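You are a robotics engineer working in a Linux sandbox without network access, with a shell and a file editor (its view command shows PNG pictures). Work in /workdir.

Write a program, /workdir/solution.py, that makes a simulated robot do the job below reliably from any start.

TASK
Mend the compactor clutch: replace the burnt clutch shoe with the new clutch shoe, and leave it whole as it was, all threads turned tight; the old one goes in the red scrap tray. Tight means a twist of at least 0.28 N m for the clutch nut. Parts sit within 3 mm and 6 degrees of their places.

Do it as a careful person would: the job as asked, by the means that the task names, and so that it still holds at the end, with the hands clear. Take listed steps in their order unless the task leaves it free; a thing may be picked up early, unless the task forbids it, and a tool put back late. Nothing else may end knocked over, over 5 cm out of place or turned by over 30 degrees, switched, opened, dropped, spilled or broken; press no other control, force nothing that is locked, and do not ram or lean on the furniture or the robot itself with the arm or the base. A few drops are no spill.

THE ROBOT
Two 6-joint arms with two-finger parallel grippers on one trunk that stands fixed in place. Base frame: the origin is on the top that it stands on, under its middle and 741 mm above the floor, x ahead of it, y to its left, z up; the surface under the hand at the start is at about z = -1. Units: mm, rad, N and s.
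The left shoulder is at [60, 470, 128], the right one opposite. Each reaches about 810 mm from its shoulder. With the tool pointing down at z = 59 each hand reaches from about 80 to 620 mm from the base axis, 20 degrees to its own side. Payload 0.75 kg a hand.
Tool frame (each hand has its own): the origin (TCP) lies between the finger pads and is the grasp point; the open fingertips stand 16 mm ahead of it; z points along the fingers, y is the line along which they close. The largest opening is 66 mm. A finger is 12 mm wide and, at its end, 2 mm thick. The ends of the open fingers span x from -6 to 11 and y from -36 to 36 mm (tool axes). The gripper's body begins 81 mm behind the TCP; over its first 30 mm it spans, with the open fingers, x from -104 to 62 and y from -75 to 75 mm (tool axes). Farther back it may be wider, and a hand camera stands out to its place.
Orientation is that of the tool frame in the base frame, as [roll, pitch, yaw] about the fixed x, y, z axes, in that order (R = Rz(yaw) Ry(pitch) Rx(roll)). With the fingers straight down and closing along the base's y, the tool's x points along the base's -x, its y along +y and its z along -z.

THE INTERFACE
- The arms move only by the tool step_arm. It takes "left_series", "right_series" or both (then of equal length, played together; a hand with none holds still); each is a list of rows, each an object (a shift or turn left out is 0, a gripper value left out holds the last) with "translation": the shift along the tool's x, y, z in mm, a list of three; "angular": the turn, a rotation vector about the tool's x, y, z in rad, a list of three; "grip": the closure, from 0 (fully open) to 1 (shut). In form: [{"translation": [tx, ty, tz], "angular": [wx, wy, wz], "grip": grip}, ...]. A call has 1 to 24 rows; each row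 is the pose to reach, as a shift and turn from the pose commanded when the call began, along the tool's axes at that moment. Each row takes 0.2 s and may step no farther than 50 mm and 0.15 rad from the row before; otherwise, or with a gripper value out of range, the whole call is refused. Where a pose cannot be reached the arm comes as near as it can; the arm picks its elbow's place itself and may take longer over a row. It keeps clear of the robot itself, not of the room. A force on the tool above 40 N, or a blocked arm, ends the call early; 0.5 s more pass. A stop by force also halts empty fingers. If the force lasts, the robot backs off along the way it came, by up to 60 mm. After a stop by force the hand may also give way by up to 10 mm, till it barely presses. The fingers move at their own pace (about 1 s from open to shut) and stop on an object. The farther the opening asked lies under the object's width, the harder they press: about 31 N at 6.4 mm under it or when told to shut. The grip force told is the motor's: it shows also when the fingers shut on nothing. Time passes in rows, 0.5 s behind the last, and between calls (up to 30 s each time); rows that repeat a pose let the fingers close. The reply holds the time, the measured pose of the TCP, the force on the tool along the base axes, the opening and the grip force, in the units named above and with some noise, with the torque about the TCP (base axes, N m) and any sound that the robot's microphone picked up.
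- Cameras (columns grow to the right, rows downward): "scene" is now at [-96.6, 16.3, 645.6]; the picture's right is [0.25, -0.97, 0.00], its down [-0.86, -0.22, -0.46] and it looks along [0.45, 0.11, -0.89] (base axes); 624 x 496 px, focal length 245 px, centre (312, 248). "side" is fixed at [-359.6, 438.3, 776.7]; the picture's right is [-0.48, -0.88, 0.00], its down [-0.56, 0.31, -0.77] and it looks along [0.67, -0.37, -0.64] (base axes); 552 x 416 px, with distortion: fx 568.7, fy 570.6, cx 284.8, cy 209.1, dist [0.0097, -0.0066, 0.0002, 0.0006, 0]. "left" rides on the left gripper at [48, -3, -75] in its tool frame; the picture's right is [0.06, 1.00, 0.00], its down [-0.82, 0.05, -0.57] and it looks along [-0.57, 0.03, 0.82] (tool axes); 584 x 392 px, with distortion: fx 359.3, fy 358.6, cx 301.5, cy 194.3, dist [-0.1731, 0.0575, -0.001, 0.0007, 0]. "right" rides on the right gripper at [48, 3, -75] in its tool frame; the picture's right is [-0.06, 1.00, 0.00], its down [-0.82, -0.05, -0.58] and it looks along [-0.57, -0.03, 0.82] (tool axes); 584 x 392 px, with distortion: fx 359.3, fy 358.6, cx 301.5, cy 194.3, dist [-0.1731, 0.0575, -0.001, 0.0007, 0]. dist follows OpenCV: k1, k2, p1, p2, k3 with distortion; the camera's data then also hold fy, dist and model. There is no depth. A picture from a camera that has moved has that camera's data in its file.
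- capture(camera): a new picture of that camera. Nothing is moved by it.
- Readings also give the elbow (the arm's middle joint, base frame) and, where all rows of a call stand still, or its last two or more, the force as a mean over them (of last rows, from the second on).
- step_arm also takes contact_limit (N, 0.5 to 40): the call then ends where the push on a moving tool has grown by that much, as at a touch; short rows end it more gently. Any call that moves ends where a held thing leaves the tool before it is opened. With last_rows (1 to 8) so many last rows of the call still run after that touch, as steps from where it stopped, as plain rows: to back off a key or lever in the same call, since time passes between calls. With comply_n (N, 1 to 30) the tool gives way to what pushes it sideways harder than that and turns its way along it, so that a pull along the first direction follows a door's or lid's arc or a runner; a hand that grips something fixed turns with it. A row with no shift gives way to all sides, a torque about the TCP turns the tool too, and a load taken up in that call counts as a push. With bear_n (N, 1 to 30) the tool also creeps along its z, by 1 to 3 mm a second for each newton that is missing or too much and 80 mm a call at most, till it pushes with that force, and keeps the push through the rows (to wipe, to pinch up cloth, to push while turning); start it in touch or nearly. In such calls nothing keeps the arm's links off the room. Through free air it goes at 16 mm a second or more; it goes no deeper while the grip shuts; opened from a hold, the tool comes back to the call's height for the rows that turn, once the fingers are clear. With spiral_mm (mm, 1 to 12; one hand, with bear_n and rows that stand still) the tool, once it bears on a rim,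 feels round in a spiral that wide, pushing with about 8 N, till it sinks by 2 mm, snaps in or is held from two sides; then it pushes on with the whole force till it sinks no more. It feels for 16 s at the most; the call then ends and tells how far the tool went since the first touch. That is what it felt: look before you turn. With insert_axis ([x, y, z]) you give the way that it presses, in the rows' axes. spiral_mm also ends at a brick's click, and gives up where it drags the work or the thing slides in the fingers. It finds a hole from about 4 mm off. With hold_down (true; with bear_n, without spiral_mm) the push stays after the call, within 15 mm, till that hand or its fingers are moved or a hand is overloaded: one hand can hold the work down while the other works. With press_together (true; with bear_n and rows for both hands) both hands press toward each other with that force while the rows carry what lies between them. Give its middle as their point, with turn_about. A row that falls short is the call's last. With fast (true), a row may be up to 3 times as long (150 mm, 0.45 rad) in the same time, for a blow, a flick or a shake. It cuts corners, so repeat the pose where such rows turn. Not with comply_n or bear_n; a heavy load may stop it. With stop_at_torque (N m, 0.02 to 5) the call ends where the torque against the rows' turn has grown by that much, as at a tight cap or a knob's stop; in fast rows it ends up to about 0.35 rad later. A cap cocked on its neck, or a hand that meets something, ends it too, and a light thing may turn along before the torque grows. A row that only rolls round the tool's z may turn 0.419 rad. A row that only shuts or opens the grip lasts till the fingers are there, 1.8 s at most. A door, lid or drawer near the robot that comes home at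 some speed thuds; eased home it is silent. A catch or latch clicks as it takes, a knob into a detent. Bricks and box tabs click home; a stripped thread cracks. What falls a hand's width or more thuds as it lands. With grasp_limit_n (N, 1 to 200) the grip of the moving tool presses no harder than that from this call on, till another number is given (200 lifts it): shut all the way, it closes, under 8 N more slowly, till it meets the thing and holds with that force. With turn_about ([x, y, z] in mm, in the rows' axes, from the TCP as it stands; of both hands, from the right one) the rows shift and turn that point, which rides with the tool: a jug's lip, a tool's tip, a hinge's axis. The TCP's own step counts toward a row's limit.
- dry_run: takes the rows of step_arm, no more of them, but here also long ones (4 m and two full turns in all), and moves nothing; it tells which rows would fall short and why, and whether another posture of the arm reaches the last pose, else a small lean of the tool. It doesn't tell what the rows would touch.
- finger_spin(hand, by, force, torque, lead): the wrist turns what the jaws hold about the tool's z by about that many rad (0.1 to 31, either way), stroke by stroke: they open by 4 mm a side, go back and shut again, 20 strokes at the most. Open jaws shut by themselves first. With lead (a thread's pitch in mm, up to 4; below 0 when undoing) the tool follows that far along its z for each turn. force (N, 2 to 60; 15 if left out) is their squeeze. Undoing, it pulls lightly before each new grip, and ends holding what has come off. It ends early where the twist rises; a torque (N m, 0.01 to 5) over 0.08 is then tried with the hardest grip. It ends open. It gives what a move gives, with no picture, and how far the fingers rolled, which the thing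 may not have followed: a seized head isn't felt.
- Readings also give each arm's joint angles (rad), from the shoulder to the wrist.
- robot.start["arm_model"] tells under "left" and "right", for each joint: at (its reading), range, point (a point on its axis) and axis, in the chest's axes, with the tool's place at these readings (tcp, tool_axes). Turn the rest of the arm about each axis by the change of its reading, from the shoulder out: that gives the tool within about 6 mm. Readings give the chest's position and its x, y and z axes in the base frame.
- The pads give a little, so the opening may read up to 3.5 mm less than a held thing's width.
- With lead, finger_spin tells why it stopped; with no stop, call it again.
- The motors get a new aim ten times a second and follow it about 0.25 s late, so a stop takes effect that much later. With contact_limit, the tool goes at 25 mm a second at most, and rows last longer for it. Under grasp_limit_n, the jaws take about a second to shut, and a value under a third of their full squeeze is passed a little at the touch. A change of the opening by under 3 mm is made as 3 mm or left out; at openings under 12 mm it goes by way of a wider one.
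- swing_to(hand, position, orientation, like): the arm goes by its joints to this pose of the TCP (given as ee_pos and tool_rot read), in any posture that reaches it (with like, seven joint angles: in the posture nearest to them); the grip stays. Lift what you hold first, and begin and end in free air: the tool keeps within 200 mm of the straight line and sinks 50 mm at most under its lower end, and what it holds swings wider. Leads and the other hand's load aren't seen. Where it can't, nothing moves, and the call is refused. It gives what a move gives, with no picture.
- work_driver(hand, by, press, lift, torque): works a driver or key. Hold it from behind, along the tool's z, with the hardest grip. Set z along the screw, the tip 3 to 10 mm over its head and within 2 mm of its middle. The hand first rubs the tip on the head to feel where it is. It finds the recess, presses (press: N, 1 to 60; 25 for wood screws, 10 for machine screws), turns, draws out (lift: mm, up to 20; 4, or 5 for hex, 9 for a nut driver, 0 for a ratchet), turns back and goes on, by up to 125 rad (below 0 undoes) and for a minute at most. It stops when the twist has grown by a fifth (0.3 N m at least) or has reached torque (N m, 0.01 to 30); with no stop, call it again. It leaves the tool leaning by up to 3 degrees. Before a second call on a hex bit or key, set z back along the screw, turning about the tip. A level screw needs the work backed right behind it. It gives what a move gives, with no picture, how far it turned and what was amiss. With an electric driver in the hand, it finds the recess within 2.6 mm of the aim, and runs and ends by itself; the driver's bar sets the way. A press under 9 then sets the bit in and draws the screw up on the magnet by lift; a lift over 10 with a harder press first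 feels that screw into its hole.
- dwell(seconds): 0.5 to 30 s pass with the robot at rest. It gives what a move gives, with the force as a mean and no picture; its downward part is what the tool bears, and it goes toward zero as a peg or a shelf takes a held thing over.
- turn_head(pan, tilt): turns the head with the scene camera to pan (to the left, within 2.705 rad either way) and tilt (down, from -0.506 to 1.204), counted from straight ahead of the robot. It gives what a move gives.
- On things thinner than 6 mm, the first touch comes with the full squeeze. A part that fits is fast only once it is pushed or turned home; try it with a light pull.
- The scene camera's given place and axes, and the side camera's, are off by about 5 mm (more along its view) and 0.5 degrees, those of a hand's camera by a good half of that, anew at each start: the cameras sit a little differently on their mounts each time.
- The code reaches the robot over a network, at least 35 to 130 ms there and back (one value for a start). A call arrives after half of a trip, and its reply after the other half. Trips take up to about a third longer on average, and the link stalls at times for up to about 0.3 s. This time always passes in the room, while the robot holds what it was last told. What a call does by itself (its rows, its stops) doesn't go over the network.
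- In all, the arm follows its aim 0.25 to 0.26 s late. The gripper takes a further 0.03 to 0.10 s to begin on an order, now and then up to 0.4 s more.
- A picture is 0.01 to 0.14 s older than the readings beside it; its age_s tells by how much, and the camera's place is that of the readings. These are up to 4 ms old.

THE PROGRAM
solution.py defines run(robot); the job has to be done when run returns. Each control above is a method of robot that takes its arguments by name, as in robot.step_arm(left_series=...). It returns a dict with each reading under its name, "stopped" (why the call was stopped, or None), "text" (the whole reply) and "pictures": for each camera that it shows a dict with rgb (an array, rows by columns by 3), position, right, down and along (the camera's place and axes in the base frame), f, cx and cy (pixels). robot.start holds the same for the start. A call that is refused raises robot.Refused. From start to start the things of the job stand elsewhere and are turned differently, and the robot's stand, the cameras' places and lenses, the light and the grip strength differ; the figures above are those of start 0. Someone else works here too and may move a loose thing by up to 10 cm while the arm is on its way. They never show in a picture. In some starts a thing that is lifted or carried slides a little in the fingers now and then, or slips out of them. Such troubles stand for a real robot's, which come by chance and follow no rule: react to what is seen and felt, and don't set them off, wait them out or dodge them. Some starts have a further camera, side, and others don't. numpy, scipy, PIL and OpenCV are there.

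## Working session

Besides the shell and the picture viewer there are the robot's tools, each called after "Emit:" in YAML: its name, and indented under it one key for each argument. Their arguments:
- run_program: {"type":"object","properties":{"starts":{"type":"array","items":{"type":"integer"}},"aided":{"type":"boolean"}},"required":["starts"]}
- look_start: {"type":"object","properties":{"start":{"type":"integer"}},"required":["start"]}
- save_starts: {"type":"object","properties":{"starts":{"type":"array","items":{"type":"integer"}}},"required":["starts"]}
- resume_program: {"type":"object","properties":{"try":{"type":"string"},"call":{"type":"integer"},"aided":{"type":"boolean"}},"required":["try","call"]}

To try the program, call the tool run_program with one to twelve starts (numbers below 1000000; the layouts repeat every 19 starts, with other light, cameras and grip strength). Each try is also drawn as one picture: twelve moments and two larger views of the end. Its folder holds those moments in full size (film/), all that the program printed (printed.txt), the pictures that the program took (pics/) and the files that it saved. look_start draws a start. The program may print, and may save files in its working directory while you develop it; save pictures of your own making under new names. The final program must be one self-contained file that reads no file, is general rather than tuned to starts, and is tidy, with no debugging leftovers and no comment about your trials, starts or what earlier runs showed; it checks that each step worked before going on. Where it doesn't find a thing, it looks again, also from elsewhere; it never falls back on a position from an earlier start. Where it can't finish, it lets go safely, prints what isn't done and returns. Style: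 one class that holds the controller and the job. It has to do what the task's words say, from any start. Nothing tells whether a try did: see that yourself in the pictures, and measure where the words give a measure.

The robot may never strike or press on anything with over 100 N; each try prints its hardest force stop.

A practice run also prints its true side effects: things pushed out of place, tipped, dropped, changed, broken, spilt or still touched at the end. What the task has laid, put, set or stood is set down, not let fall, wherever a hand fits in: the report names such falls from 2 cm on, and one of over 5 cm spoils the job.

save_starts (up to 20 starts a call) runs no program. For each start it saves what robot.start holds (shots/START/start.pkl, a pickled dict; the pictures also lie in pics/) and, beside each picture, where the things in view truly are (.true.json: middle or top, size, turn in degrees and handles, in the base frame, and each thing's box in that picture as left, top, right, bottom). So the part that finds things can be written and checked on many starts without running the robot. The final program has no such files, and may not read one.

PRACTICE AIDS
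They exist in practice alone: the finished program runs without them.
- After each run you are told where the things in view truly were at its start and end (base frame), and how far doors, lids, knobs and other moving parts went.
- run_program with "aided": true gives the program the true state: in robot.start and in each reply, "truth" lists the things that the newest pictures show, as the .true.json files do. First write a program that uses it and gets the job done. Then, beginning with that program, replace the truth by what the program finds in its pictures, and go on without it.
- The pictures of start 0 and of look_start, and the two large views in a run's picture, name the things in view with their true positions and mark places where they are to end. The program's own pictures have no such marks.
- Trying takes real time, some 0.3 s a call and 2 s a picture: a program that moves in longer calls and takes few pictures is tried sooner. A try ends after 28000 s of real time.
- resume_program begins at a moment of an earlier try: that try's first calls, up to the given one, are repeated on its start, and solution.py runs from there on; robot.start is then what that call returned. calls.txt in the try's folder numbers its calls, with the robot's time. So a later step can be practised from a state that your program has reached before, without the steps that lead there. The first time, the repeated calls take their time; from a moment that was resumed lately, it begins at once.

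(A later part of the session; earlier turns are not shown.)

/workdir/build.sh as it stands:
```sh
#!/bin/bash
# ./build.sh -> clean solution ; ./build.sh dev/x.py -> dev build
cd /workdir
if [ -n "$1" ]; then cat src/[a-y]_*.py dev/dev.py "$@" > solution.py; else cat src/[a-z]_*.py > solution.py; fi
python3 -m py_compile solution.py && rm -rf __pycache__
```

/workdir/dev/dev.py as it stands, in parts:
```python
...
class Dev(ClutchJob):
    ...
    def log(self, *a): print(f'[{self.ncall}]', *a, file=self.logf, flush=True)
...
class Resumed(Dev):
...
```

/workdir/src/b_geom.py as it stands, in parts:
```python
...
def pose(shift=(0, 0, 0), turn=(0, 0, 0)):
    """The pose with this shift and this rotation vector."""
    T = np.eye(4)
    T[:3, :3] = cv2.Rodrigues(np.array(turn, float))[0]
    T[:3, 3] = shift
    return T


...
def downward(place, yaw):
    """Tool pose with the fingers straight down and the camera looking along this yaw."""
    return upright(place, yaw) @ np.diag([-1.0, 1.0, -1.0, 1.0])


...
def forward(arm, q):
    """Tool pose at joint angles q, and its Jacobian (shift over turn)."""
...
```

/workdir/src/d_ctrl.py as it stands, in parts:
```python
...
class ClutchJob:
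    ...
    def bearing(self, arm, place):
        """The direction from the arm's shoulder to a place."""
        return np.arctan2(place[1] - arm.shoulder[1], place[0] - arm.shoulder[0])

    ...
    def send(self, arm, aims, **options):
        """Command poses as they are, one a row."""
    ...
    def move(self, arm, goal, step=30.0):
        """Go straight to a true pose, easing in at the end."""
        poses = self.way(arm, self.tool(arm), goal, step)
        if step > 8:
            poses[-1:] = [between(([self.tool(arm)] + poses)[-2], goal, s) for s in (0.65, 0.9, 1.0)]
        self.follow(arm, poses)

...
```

```bash
cd /workdir; cat > dev/x2.py <<'EOF'
def run(robot):
    j=Resumed(robot,'/workdir/runs/006_start1/state_cal.pkl'); a=j.arms[1]
    C=j.clutch[:3,3]; br=j.bearing(a,C)
    j.move(a,downward(C+[0,0,175],br))
    q0=a.q.copy(); A=a.aim.copy()
    def rep(tag):
        r=j.reading; J=forward(a,a.q)[1]; W=np.r_[np.array(r['right_contact_force'])/1000,r['right_torque']]
        J=J.copy(); tau=J.T@W
        j.log(tag,np.round((a.q-q0)*1000).astype(int),'tau',tau)
    print(robot.dry_run(right_series=[{'translation':[1,0,0]}])['text'])
    for i in range(4): j.send(a,[A]*6); rep('same')
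    for i in range(8): j.send(a,[A@pose([0,.05*(-1)**i,0])]*6); rep('.05')
    for i in range(8): j.send(a,[A@pose([0,.4*(-1)**i,0])]*6); rep('.4')
    for i in range(12): j.send(a,[A@pose(turn=[0,0,.01*i])]*6); rep('roll')
    print(j.reading['text'][-600:])
EOF
./build.sh dev/x2.py
```

```text
(no output)
```

Emit:
resume_program:
  try: "runs/006_start1"
  call: 14

```text
start 1: the program ran to its end; ended at 93 s after 34 calls; force stops 0; side effects: none; picture: runs/008_start1/film.png
truly, at the start (base frame, mm): clutch shoe middle [252.0, 15.0, 0.0], turned -62.0 degrees; clutch drum middle [325.0, -87.0, 69.0], turned -75.0 degrees; belt sheave middle [325.0, -87.0, 87.0], turned -75.0 degrees; cup washer middle [325.0, -87.0, 103.0], turned -75.0 degrees; clutch nut middle [325.0, -87.0, 112.0], turned -75.0 degrees; red scrap tray top [325.0, 224.0, -6.0], turned -71.0 degrees; scrap tray middle [325.0, 224.0, 8.0], turned -71.0 degrees; leaflet middle [591.0, -103.0, 123.0], turned -77.0 degrees; spanner middle [485.0, -277.0, 9.0], turned -75.0 degrees
truly, at the end (base frame, mm): clutch shoe middle [252.0, 15.0, 0.0], turned -62.0 degrees; clutch drum middle [325.0, -87.0, 69.0], turned -75.0 degrees; belt sheave middle [325.0, -87.0, 87.0], turned -75.0 degrees; cup washer middle [325.0, -87.0, 103.0], turned -75.0 degrees; clutch nut middle [325.0, -87.0, 112.0], turned -75.0 degrees; red scrap tray top [325.0, 224.0, -6.0], turned -71.0 degrees; leaflet middle [591.0, -103.0, 123.0], turned -77.0 degrees; spanner middle [485.0, -277.0, 9.0], turned -75.0 degrees; scrap tray middle [325.0, 224.0, 8.0], turned -71.0 degrees
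every row is in reach
.367, 0.0, 1.702, 0.017, 1.81, 0.171]
left_elbow: [9.0, 478.9, 429.1]
right_ee_pos: [326.7, -95.7, 165.7]
right_tool_rot: [3.094, -0.05, -2.278]
right_contact_force: [-0.5, -2.6, 0.0]
right_mean force: [-1.64, -1.89, -0.91]
right_torque: [0.04, 0.01, 0.03]
right_finger_gap: 65.9
right_gripper_force: 0.1
right_joint angles: [0.93, 0.391, 0.0, 1.237, 0.049, 1.56, 0.065]
right_elbow: [161.0, -334.1, 383.0]
right joints allow a turn about the tool's z of: [2.967, -3.142]
chest position: [0.0, 0.1, 127.9]
chest axes: [[1.0, 0.0, 0.0], [0.0, 1.0, 0.0], [0.0, 0.0, 1.0]]
head pan, tilt: [0.023, 1.026]
```

```bash
cd /workdir; R=$(ls -d runs/* | tail -1); echo $R; cat $R/log.txt
```

```text
runs/008_start1
[16] same [0 0 0 0 0 0] tau [0.16 0.13 0.97 0.11 0.69 0.03]
[17] same [0 0 0 0 0 0] tau [-0.38  0.4   0.88 -0.13  0.47  0.06]
[18] same [0 0 0 0 0 0] tau [0.1  0.02 0.56 0.04 0.42 0.05]
[19] same [0 0 0 0 0 0] tau [0.39 0.7  0.96 0.18 0.38 0.02]
[20] .05 [0 0 0 0 0 0] tau [0.07 0.31 0.91 0.06 0.55 0.03]
[21] .05 [-1 -1  0  0 -1 -1] tau [0.46 0.19 0.78 0.26 0.52 0.05]
[22] .05 [-1 -1  0  0 -1 -1] tau [0.24 0.13 1.01 0.11 0.76 0.03]
[23] .05 [-1  0 -2  0  2 -1] tau [0.46 0.34 0.77 0.21 0.43 0.02]
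[24] .05 [-1  0 -2  0  2 -1] tau [0.4  0.72 0.97 0.18 0.39 0.03]
[25] .05 [-1  0 -2  0  2 -1] tau [0.16 0.04 0.62 0.11 0.45 0.04]
[26] .05 [-1  0 -2  0  2 -1] tau [0.2  0.29 0.8  0.11 0.48 0.03]
[27] .05 [-1  0 -2  0  2 -1] tau [-0.23  0.23  0.92 -0.12  0.59 -0.01]
[28] .4 [-1  0 -2  0  2 -1] tau [ 0.02  0.13  0.65  0.03  0.45 -0.  ]
[29] .4 [-1  0 -2  0  2 -1] tau [ 0.39 -0.21  0.41  0.16  0.46  0.01]
[30] .4 [-1  0 -2  0  2 -1] tau [0.28 0.3  1.1  0.1  0.73 0.01]
[31] .4 [-1  0 -2  0  2 -1] tau [-0.03  0.34  0.89 -0.03  0.54  0.02]
[32] .4 [-1  0 -2  0  2 -1] tau [ 0.01  0.94  1.02 -0.02  0.33  0.03]
[33] .4 [-1  0 -2  0  2 -1] tau [-0.08  0.6   1.18 -0.01  0.64  0.01]
[34] .4 [-1  0 -2  0  2 -1] tau [0.34 0.7  1.13 0.13 0.54 0.02]
[35] .4 [-1  0 -2  0  2 -1] tau [0.61 0.26 1.05 0.24 0.71 0.01]
[36] roll [-1  0 -2  0  2 -1] tau [0.08 0.11 0.47 0.09 0.29 0.01]
[37] roll [-3  0 -2  2  5 -2] tau [ 0.13  0.11  0.56  0.03  0.38 -0.03]
[38] roll [-3  1 -3  0  7  9] tau [0.07 0.14 0.86 0.03 0.62 0.01]
[39] roll [-3  1 -2 -1  6 18] tau [ 0.08 -0.11  0.64  0.03  0.59 -0.08]
[40] roll [-3  0 -1 -1  5 28] tau [ 0.11 -0.2   0.71  0.04  0.71 -0.04]
[41] roll [-4  1 -2  2  6 40] tau [ 0.27  0.23  0.73  0.06  0.45 -0.01]
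[42] roll [-3  1 -2  0  6 52] tau [-0.19 -0.33  0.43 -0.09  0.56 -0.04]
[43] roll [-3  1 -3 -1  6 61] tau [-0.07  0.16  0.69 -0.03  0.5  -0.04]
[44] roll [-3  2 -4 -1 -4 68] tau [ 0.25 -0.23 -0.04  0.09  0.1   0.01]
[45] roll [-3  1 -2  1 -4 77] tau [-0.35 -0.35  0.2  -0.17  0.34 -0.01]
[46] roll [-4  4 -9  1 11 88] tau [ 0.34  0.45  1.32  0.12  0.82 -0.01]
[47] roll [-4  3 -7  2  9 99] tau [-0.48 -0.12  0.49 -0.2   0.45 -0.03]
```

```bash
cd /workdir && ls -la . src dev tools runs && cat build.sh
```

```text
.:
total 80
drwxr-xr-x 10 agent agent  4096 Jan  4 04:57 .
drwxr-xr-x 22 root  root   4096 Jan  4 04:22 ..
-rwxr-xr-x  1 agent agent   259 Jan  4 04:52 build.sh
drwxr-xr-x  2 agent agent  4096 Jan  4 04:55 dev
drwxr-xr-x  2 agent agent  4096 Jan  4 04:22 pics
drwxr-xr-x 11 agent agent  4096 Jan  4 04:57 runs
drwxr-xr-x 21 agent agent  4096 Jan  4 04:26 shots
-rw-r--r--  1 agent agent 31210 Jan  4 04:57 solution.py
drwxr-xr-x  2 agent agent  4096 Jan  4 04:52 src
drwxr-xr-x  3 agent agent  4096 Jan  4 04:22 start0
drwxr-xr-x  2 agent agent  4096 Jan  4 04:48 tools
drwxr-xr-x  2 agent agent  4096 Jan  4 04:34 view

dev:
total 20
drwxr-xr-x  2 agent agent 4096 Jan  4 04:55 .
drwxr-xr-x 10 agent agent 4096 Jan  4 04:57 ..
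-rw-r--r--  1 agent agent 3230 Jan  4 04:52 dev.py
-rw-r--r--  1 agent agent 1296 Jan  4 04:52 x1.py
-rw-r--r--  1 agent agent  811 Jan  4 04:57 x2.py

runs:
total 44
drwxr-xr-x 11 agent agent 4096 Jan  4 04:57 .
drwxr-xr-x 10 agent agent 4096 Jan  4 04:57 ..
drwxr-xr-x  3 agent agent 4096 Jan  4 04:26 002_start1
drwxr-xr-x  4 agent agent 4096 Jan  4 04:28 003_start0
drwxr-xr-x  4 agent agent 4096 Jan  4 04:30 004_start1
drwxr-xr-x  4 agent agent 4096 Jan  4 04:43 005_start1
drwxr-xr-x  4 agent agent 4096 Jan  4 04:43 005_start13
drwxr-xr-x  4 agent agent 4096 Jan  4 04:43 005_start18
drwxr-xr-x  4 agent agent 4096 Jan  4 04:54 006_start1
drwxr-xr-x  4 agent agent 4096 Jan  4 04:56 007_start1
drwxr-xr-x  4 agent agent 4096 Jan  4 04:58 008_start1

src:
total 48
drwxr-xr-x  2 agent agent  4096 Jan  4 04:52 .
drwxr-xr-x 10 agent agent  4096 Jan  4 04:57 ..
-rw-r--r--  1 agent agent  1374 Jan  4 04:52 a_head.py
-rw-r--r--  1 agent agent 12629 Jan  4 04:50 b_geom.py
-rw-r--r--  1 agent agent   749 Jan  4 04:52 c_models.py
-rw-r--r--  1 agent agent 12417 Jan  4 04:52 d_ctrl.py

tools:
total 56
drwxr-xr-x  2 agent agent 4096 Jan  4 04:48 .
drwxr-xr-x 10 agent agent 4096 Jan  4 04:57 ..
-rw-r--r--  1 agent agent 3249 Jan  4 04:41 base0.py
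-rw-r--r--  1 agent agent  803 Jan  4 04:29 e1.py
-rw-r--r--  1 agent agent 1160 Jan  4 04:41 e2.py
-rw-r--r--  1 agent agent 3299 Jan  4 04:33 ef.py
-rw-r--r--  1 agent agent 1035 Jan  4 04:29 kin.py
-rw-r--r--  1 agent agent  494 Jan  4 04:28 mont.py
-rw-r--r--  1 agent agent  450 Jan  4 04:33 t1.py
-rw-r--r--  1 agent agent 4061 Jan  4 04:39 t2.py
-rw-r--r--  1 agent agent 3454 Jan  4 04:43 t3.py
-rw-r--r--  1 agent agent 2266 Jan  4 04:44 t4.py
-rw-r--r--  1 agent agent 1040 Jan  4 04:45 t5.py
-rw-r--r--  1 agent agent 3057 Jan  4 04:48 t6.py
#!/bin/bash
# ./build.sh -> clean solution ; ./build.sh dev/x.py -> dev build
cd /workdir
if [ -n "$1" ]; then cat src/[a-y]_*.py dev/dev.py "$@" > solution.py; else cat src/[a-z]_*.py > solution.py; fi
python3 -m py_compile solution.py && rm -rf __pycache__
```

```bash
cd /workdir && cat src/a_head.py src/b_geom.py src/c_models.py
```

```text
"""Replace the burnt shoe of a compactor clutch.

The arm nearest to the clutch takes the stack apart (nut, washer, sheave, drum, cover), parks the
parts on the table, swaps the shoe and builds the stack up again. The other arm ferries a shoe
where the first one cannot reach. Every pose comes from fitting the parts' edges in the hand
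cameras' pictures; the same fits calibrate the arms, whose readings are off by some degrees.
Units are mm and rad.
"""
from types import SimpleNamespace

import cv2
import numpy as np
from scipy.optimize import least_squares
from scipy.spatial.transform import Rotation

UP = np.array([0.0, 0.0, 1.0])

# The arms.
TICK = 2 * np.pi / 4096                                       # resolution of the joint readings
FRICTION = np.array([6, 11, 9, 4.5, 5, 9.5]) * 1e-3           # lag of a moving joint behind its aim
JOINT_DOUBT = np.radians([2.0, 0.7, 0.9, 2.5, 2.5, 2.5])      # how far a joint's reading may be off
OPEN = 66.0
FINGERTIP = 16.0                                              # ahead of the TCP
# A finger's corners, y counted from its pad: the tip's two, then points on its long edges.
FINGER = np.array([[8.26, -0.1, 16], [-1.27, -0.13, 16], [-23.83, 6.27, -45],
                   [8.69, 2.43, 15], [15.65, 17.91, -20]])
EDGE_NOISE = 1.0                                              # px, generous as neighbours err alike


# ---------------------------------------------------------------- poses (4 x 4 matrices)

def pose(shift=(0, 0, 0), turn=(0, 0, 0)):
    """The pose with this shift and this rotation vector."""
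    T = np.eye(4)
    T[:3, :3] = cv2.Rodrigues(np.array(turn, float))[0]
    T[:3, 3] = shift
    return T


def inverse(T):
    I = np.eye(4)
    I[:3, :3] = T[:3, :3].T
    I[:3, 3] = -T[:3, :3].T @ T[:3, 3]
    return I


def apply(T, points):
    return np.asarray(points, float) @ T[:3, :3].T + T[:3, 3]


def turn_of(T):
    return Rotation.from_matrix(T[:3, :3]).as_rotvec()


def twist_of(T):
    """Shift and rotation vector of a pose as six numbers."""
    return np.r_[T[:3, 3], turn_of(T)]


def yaw_of(T):
    return np.arctan2(T[1, 0], T[0, 0])


def tilt_of(T):
    return np.arccos(min(1.0, abs(T[2, 2])))


def wrap(angle, period=2 * np.pi):
    return (angle + period / 2) % period - period / 2


def heading(angle):
    return np.array([np.cos(angle), np.sin(angle), 0.0])


def upright(place, yaw=0.0):
    return pose(place, (0, 0, yaw))


def downward(place, yaw):
    """Tool pose with the fingers straight down and the camera looking along this yaw."""
    return upright(place, yaw) @ np.diag([-1.0, 1.0, -1.0, 1.0])


def raised(T, height):
    return pose(UP * height) @ T


def between(A, B, share):
    T = A @ pose(turn=turn_of(inverse(A) @ B) * share)
    T[:3, 3] = A[:3, 3] + (B[:3, 3] - A[:3, 3]) * share
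    return T


# ---------------------------------------------------------------- arm kinematics

def forward(arm, q):
    """Tool pose at joint angles q, and its Jacobian (shift over turn)."""
    T = np.eye(4)
    points, axes = [], []
    for point, axis, angle in zip(arm.points, arm.axes, q):
        points.append(T[:3, :3] @ point + T[:3, 3])
        axes.append(T[:3, :3] @ axis)
        step = pose(turn=axis * angle)
        step[:3, 3] = point - step[:3, :3] @ point
        T = T @ step
    T = T @ arm.home
    axes = np.array(axes)
    return T, np.vstack([np.cross(axes, T[:3, 3] - np.array(points)).T, axes.T])


def backward(arm, goal, q):
    """Joint angles near q that give the pose, or None if there are none."""
    weight = np.array([1, 1, 1, 200, 200, 200.0])
    q = np.array(q, float)
    for _ in range(40):
        T, J = forward(arm, q)
        error = np.r_[goal[:3, 3] - T[:3, 3], turn_of(goal @ inverse(T))] * weight
        if np.linalg.norm(error) < 0.005:
            return q
        J = J * weight[:, None]
        step = np.linalg.solve(J.T @ J + np.eye(6), J.T @ error)
        q += step / max(1.0, np.abs(step).max() / 0.4)
    return None


# ---------------------------------------------------------------- pictures

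def camera_pose(picture):
    T = np.eye(4)
    axes = np.array([picture["right"], picture["down"], picture["along"]], float).T
    T[:3, :3] = Rotation.from_matrix(axes).as_matrix()
    T[:3, 3] = picture["position"]
    return T


def project(view, points):
    """Pixels of points that are given in the camera's frame."""
    depth = np.maximum(points[..., 2], 1.0)
    x, y = points[..., 0] / depth, points[..., 1] / depth
    k1, k2, p1, p2, k3 = view.dist
    r2 = np.minimum(x * x + y * y, 4.0)
    gain = 1 + r2 * (k1 + r2 * (k2 + r2 * k3))
    u = x * gain + 2 * p1 * x * y + p2 * (r2 + 2 * x * x)
    v = y * gain + 2 * p2 * x * y + p1 * (r2 + 2 * y * y)
    return np.stack([view.K[0, 0] * u + view.K[0, 2], view.K[1, 1] * v + view.K[1, 2]], -1)


def on_level(view, pixels, z):
    """Where the pixels' rays meet the level z (NaN for rays that do not go down)."""
    flat = cv2.undistortPoints(np.array(pixels, float).reshape(-1, 1, 2), view.K, view.dist)
    rays = np.c_[flat.reshape(-1, 2), np.ones(len(flat))] @ view.camera[:3, :3].T
    eye = view.camera[:3, 3]
    return eye + rays * ((z - eye[2]) / np.where(rays[:, 2] < -0.05, rays[:, 2], np.nan))[:, None]


def sample(image, pixels):
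    """Interpolated values of the image at an array of pixels."""
    flat = np.asarray(pixels, np.float32).reshape(-1, 2)
    rows = np.resize(flat, ((len(flat) + 999) // 1000 + 1, 1000, 2))
    values = cv2.remap(image, rows, None, cv2.INTER_LINEAR, borderMode=cv2.BORDER_REPLICATE)
    return values.reshape(-1, *image.shape[2:])[:len(flat)].reshape(*pixels.shape[:-1], *image.shape[2:])


def in_sight(view, pixels):
    """Which pixels lie in the picture and are not masked."""
    height, width = view.clear.shape
    u = np.clip(np.round(pixels[..., 0]), 0, width - 1).astype(int)
    v = np.clip(np.round(pixels[..., 1]), 0, height - 1).astype(int)
    return view.clear[v, u] > 0


# ---------------------------------------------------------------- edge models

def ring(radius, z, side="all", centre=(0, 0), count=None):
    """A level circle; side tells whether its near part, its far part or all of it shows."""
    count = count or int(np.clip(radius * 3, 28, 130))
    angle = np.arange(count) * 2 * np.pi / count
    out = np.c_[np.cos(angle), np.sin(angle), np.zeros(count)]
    facing = {"near": 1, "far": -1, "all": 0}[side]
    return out * radius + [*centre, z], np.cross(UP, out), out * facing


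def line(start, end, count, facing=(0, 0, 0)):
    """A straight edge that shows from the side that it is facing."""
    start, end = np.array(start, float), np.array(end, float)
    points = start + (end - start) * ((np.arange(count) + 0.5) / count)[:, None]
    along = (end - start) / np.linalg.norm(end - start)
    return points, np.tile(along, (count, 1)), np.tile(np.array(facing, float), (count, 1))


def shape(edges, solids=()):
    """Edges, and upright cylinders (x, y, radius, bottom, top) that may hide them."""
    points, tangents, facing = (np.concatenate(column) for column in zip(*edges))
    return SimpleNamespace(points=points, tangents=tangents, facing=facing, solids=list(solids))


def moved_edges(T, model):
    return apply(T, model.points), model.tangents @ T[:3, :3].T, model.facing @ T[:3, :3].T


def hidden(points, eye, solids):
    """Which points are behind one of the cylinders as seen from the eye."""
    sight = eye - points
    rise = np.where(np.abs(sight[:, 2]) < 1e-6, 1e-6, sight[:, 2])
    behind = np.zeros(len(points), bool)
    for x, y, radius, bottom, top in solids:
        ends = np.clip((np.array([[bottom + 0.3], [top - 0.3]]) - points[:, 2]) / rise, 0, 1)
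        first, last = ends.min(0), ends.max(0)
        offset = points[:, :2] - [x, y]
        nearest = -(offset * sight[:, :2]).sum(1) / ((sight[:, :2] ** 2).sum(1) + 1e-9)
        nearest = np.clip(nearest, first, last)[:, None]
        behind |= (last > first) & (np.linalg.norm(offset + sight[:, :2] * nearest, axis=1) < radius - 0.4)
    return behind


def outline(view, model, seen):
    """The model's visible edge points with their pixels and normals; seen is its pose in the camera."""
    eye = inverse(seen)[:3, 3]
    shows = ((eye - model.points) * model.facing).sum(1) >= 0
    shows &= ~hidden(model.points, eye, model.solids)
    pixels = project(view, apply(seen, model.points))
    along = project(view, apply(seen, model.points + 0.1 * model.tangents)) - pixels
    normals = along[:, ::-1] * [-1, 1] / (np.linalg.norm(along, axis=1, keepdims=True) + 1e-9)
    return model.points[shows], pixels[shows], normals[shows]


def nearest_edges(view, pixels, normals, reach):
    """For each pixel the offset along its normal to the likeliest edge, and whether there is one."""
    steps = np.arange(-reach - 1, reach + 1.01, 0.5)
    across = pixels[:, None] + normals[:, None] * steps[:, None]
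    along = (normals[:, ::-1] * [-1.3, 1.3])[:, None]
    profile = sum(sample(view.smooth, across + k * along) for k in (-1, 0, 1)) / 3
    slope = np.linalg.norm(profile[:, 2:] - profile[:, :-2], axis=2)
    middle, steps = slope[:, 1:-1], steps[2:-2]
    peak = (middle >= slope[:, 2:]) & (middle > slope[:, :-2]) & (middle > view.faint)
    merit = np.where(peak, np.sqrt(middle) * np.exp(-(steps / reach) ** 2), 0)
    best, rows = merit.argmax(1), np.arange(len(pixels))
    before, here, after = (slope[rows, best + k] for k in range(3))
    offset = steps[best] + 0.25 * (before - after) / np.minimum(before - 2 * here + after, -1e-6)
    return offset, merit.max(1) > 0


def fit_edges(view, model, guess, spread, reaches=(7, 5, 3, 2), pivot=(0, 0, 0)):
    """Refine a model's pose in the camera. spread is the doubt in its six coordinates about the pivot."""
    about = pose(pivot)
    spread = np.array(spread, float)

    def seen_at(x):
        return guess @ about @ pose(x[:3], x[3:]) @ inverse(about)

    x = np.zeros(6)
    fit = SimpleNamespace(seen=guess, support=0.0, count=0, doubt=np.diag(spread ** 2))
    for reach in reaches:
        points, pixels, normals = outline(view, model, seen_at(x))
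        shown = in_sight(view, pixels)
        if shown.sum() < 12:
            return fit
        offset, found = nearest_edges(view, pixels[shown], normals[shown], reach)
        points, normals = points[shown][found], normals[shown][found]
        targets = pixels[shown][found] + normals * offset[found, None]

        def misses(x):
            return ((project(view, apply(seen_at(x), points)) - targets) * normals).sum(1)

        for _ in range(4):
            miss = misses(x)
            J = np.array([(misses(x + d) - miss) / d.sum() for d in np.diag([.01] * 3 + [1e-4] * 3)]).T
            weight = 1 / (1 + (miss / (reach / 4)) ** 2) / EDGE_NOISE ** 2
            information = J.T @ (J * weight[:, None]) + np.diag(spread ** -2)
            x = x - np.linalg.solve(information, J.T @ (weight * miss) + x / spread ** 2)
        count = int((np.abs(misses(x)) < 0.9).sum())
        fit = SimpleNamespace(seen=seen_at(x), support=count / shown.sum(), count=count,
                              doubt=np.linalg.inv(information))
    return fit


def edge_field(view, blur):
    """Per pixel the doubled direction of the nearby edges, of length 1 on a clear edge."""
    dx = cv2.Sobel(view.smooth, cv2.CV_32F, 1, 0) / 8
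    dy = cv2.Sobel(view.smooth, cv2.CV_32F, 0, 1) / 8
    xx, yy, xy = (cv2.GaussianBlur((a * b).sum(2), (0, 0), blur) for a, b in ((dx, dx), (dy, dy), (dx, dy)))
    return np.dstack([xx - yy, 2 * xy]) / (xx + yy + (1.3 * view.faint) ** 2)[..., None]


def scan_edges(view, model, guess, shifts, blur, keep=3):
    """Try the model at all these shifts (in its own frame); give the best few poses that lie apart."""
    points, _, normals = outline(view, model, guess)
    thin = max(1, len(points) // 120)
    points, normals = points[::thin], normals[::thin]
    doubled = np.c_[normals[:, 0] ** 2 - normals[:, 1] ** 2, 2 * normals[:, 0] * normals[:, 1]]
    pixels = project(view, apply(guess, points + shifts[:, None]))
    shown = in_sight(view, pixels)
    score = ((sample(edge_field(view, blur), pixels) * doubled).sum(2) * shown).sum(1)
    score /= np.maximum(shown.sum(1), 0.6 * len(points))
    apart = 3 * blur * guess[2, 3] / view.K[0, 0]
    poses = []
    for _ in range(keep):
        best = shifts[score.argmax()]
        poses.append(guess @ pose(best))
        score[np.linalg.norm((shifts - best)[:, :2], axis=1) < apart] = -1
    return poses


def grid(radius, step, levels=(0,)):
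    """Level shifts within a radius, at each of the heights."""
    span = np.arange(-(radius // step), radius // step + 1) * step
    shifts = np.array(np.meshgrid(span, span, levels), float).reshape(3, -1).T
    return shifts[np.hypot(shifts[:, 0], shifts[:, 1]) <= radius]


def finger_edges(gap):
    """The fingers' outlines in the tool's frame."""
    edges = []
    for side in (1, -1):
        near, far, inner, heel, outer = (FINGER + [0, gap / 2, 0]) * [1, side, 1]
        edges += [line(0.85 * near + 0.15 * far, 0.15 * near + 0.85 * far, 14),
                  line(0.97 * far + 0.03 * inner, inner, 30), line(0.97 * heel + 0.03 * outer, outer, 25)]
    return shape(edges)


def mask_fingers(view, mount, gap):
    """Take the fingers out of the part of the picture that is searched."""
    cover = np.zeros_like(view.clear)
    height, width = cover.shape
    for side in (1, -1):
        near, far, inner, heel, outer = (FINGER + [0, gap / 2, 0]) * [1, side, 1]
        corners = [outer, heel, near, far, (far + inner) / 2, inner, inner + 0.15 * (inner - far)]
        pixels = project(view, apply(inverse(mount), corners))
        border = width * (1 + 3 * side)
        rest = [[pixels[-1, 0], 2 * height], [border, 2 * height], [border, pixels[0, 1] - 30]]
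        cv2.fillPoly(cover, [np.round(np.vstack([pixels, rest])).astype(np.int32)], 1)
    view.clear[cv2.dilate(cover, np.ones((7, 7), np.uint8)) > 0] = 0


# ---------------------------------------------------------------- the clutch (z from the table)

def stand_edges():
    edges = []
    for sx, sy in ((1, 1), (-1, 1), (-1, -1), (1, -1)):
        edges.append(ring(7.95, 13.4, centre=(52 * sx, 42 * sy)))
    for s in (1, -1):
        edges.append(line((64.95 * s, -50, 10.8), (64.95 * s, 50, 10.8), 30, (-s, 0, 0)))
        edges.append(line((-60, 54.95 * s, 10.8), (60, 54.95 * s, 10.8), 30, (0, -s, 0)))
    return edges


def stack_model():
    return shape(stand_edges() + [ring(54.5, 85.9, "far"), ring(54.5, 50, "near"), ring(29, 108), ring(19.83, 117.2, "far")],
                 [(0, 0, 54.5, 50, 86), (0, 0, 29, 87, 90), (0, 0, 29, 105, 108), (0, 0, 20, 108, 117), (0, 0, 11, 117, 130)])
```

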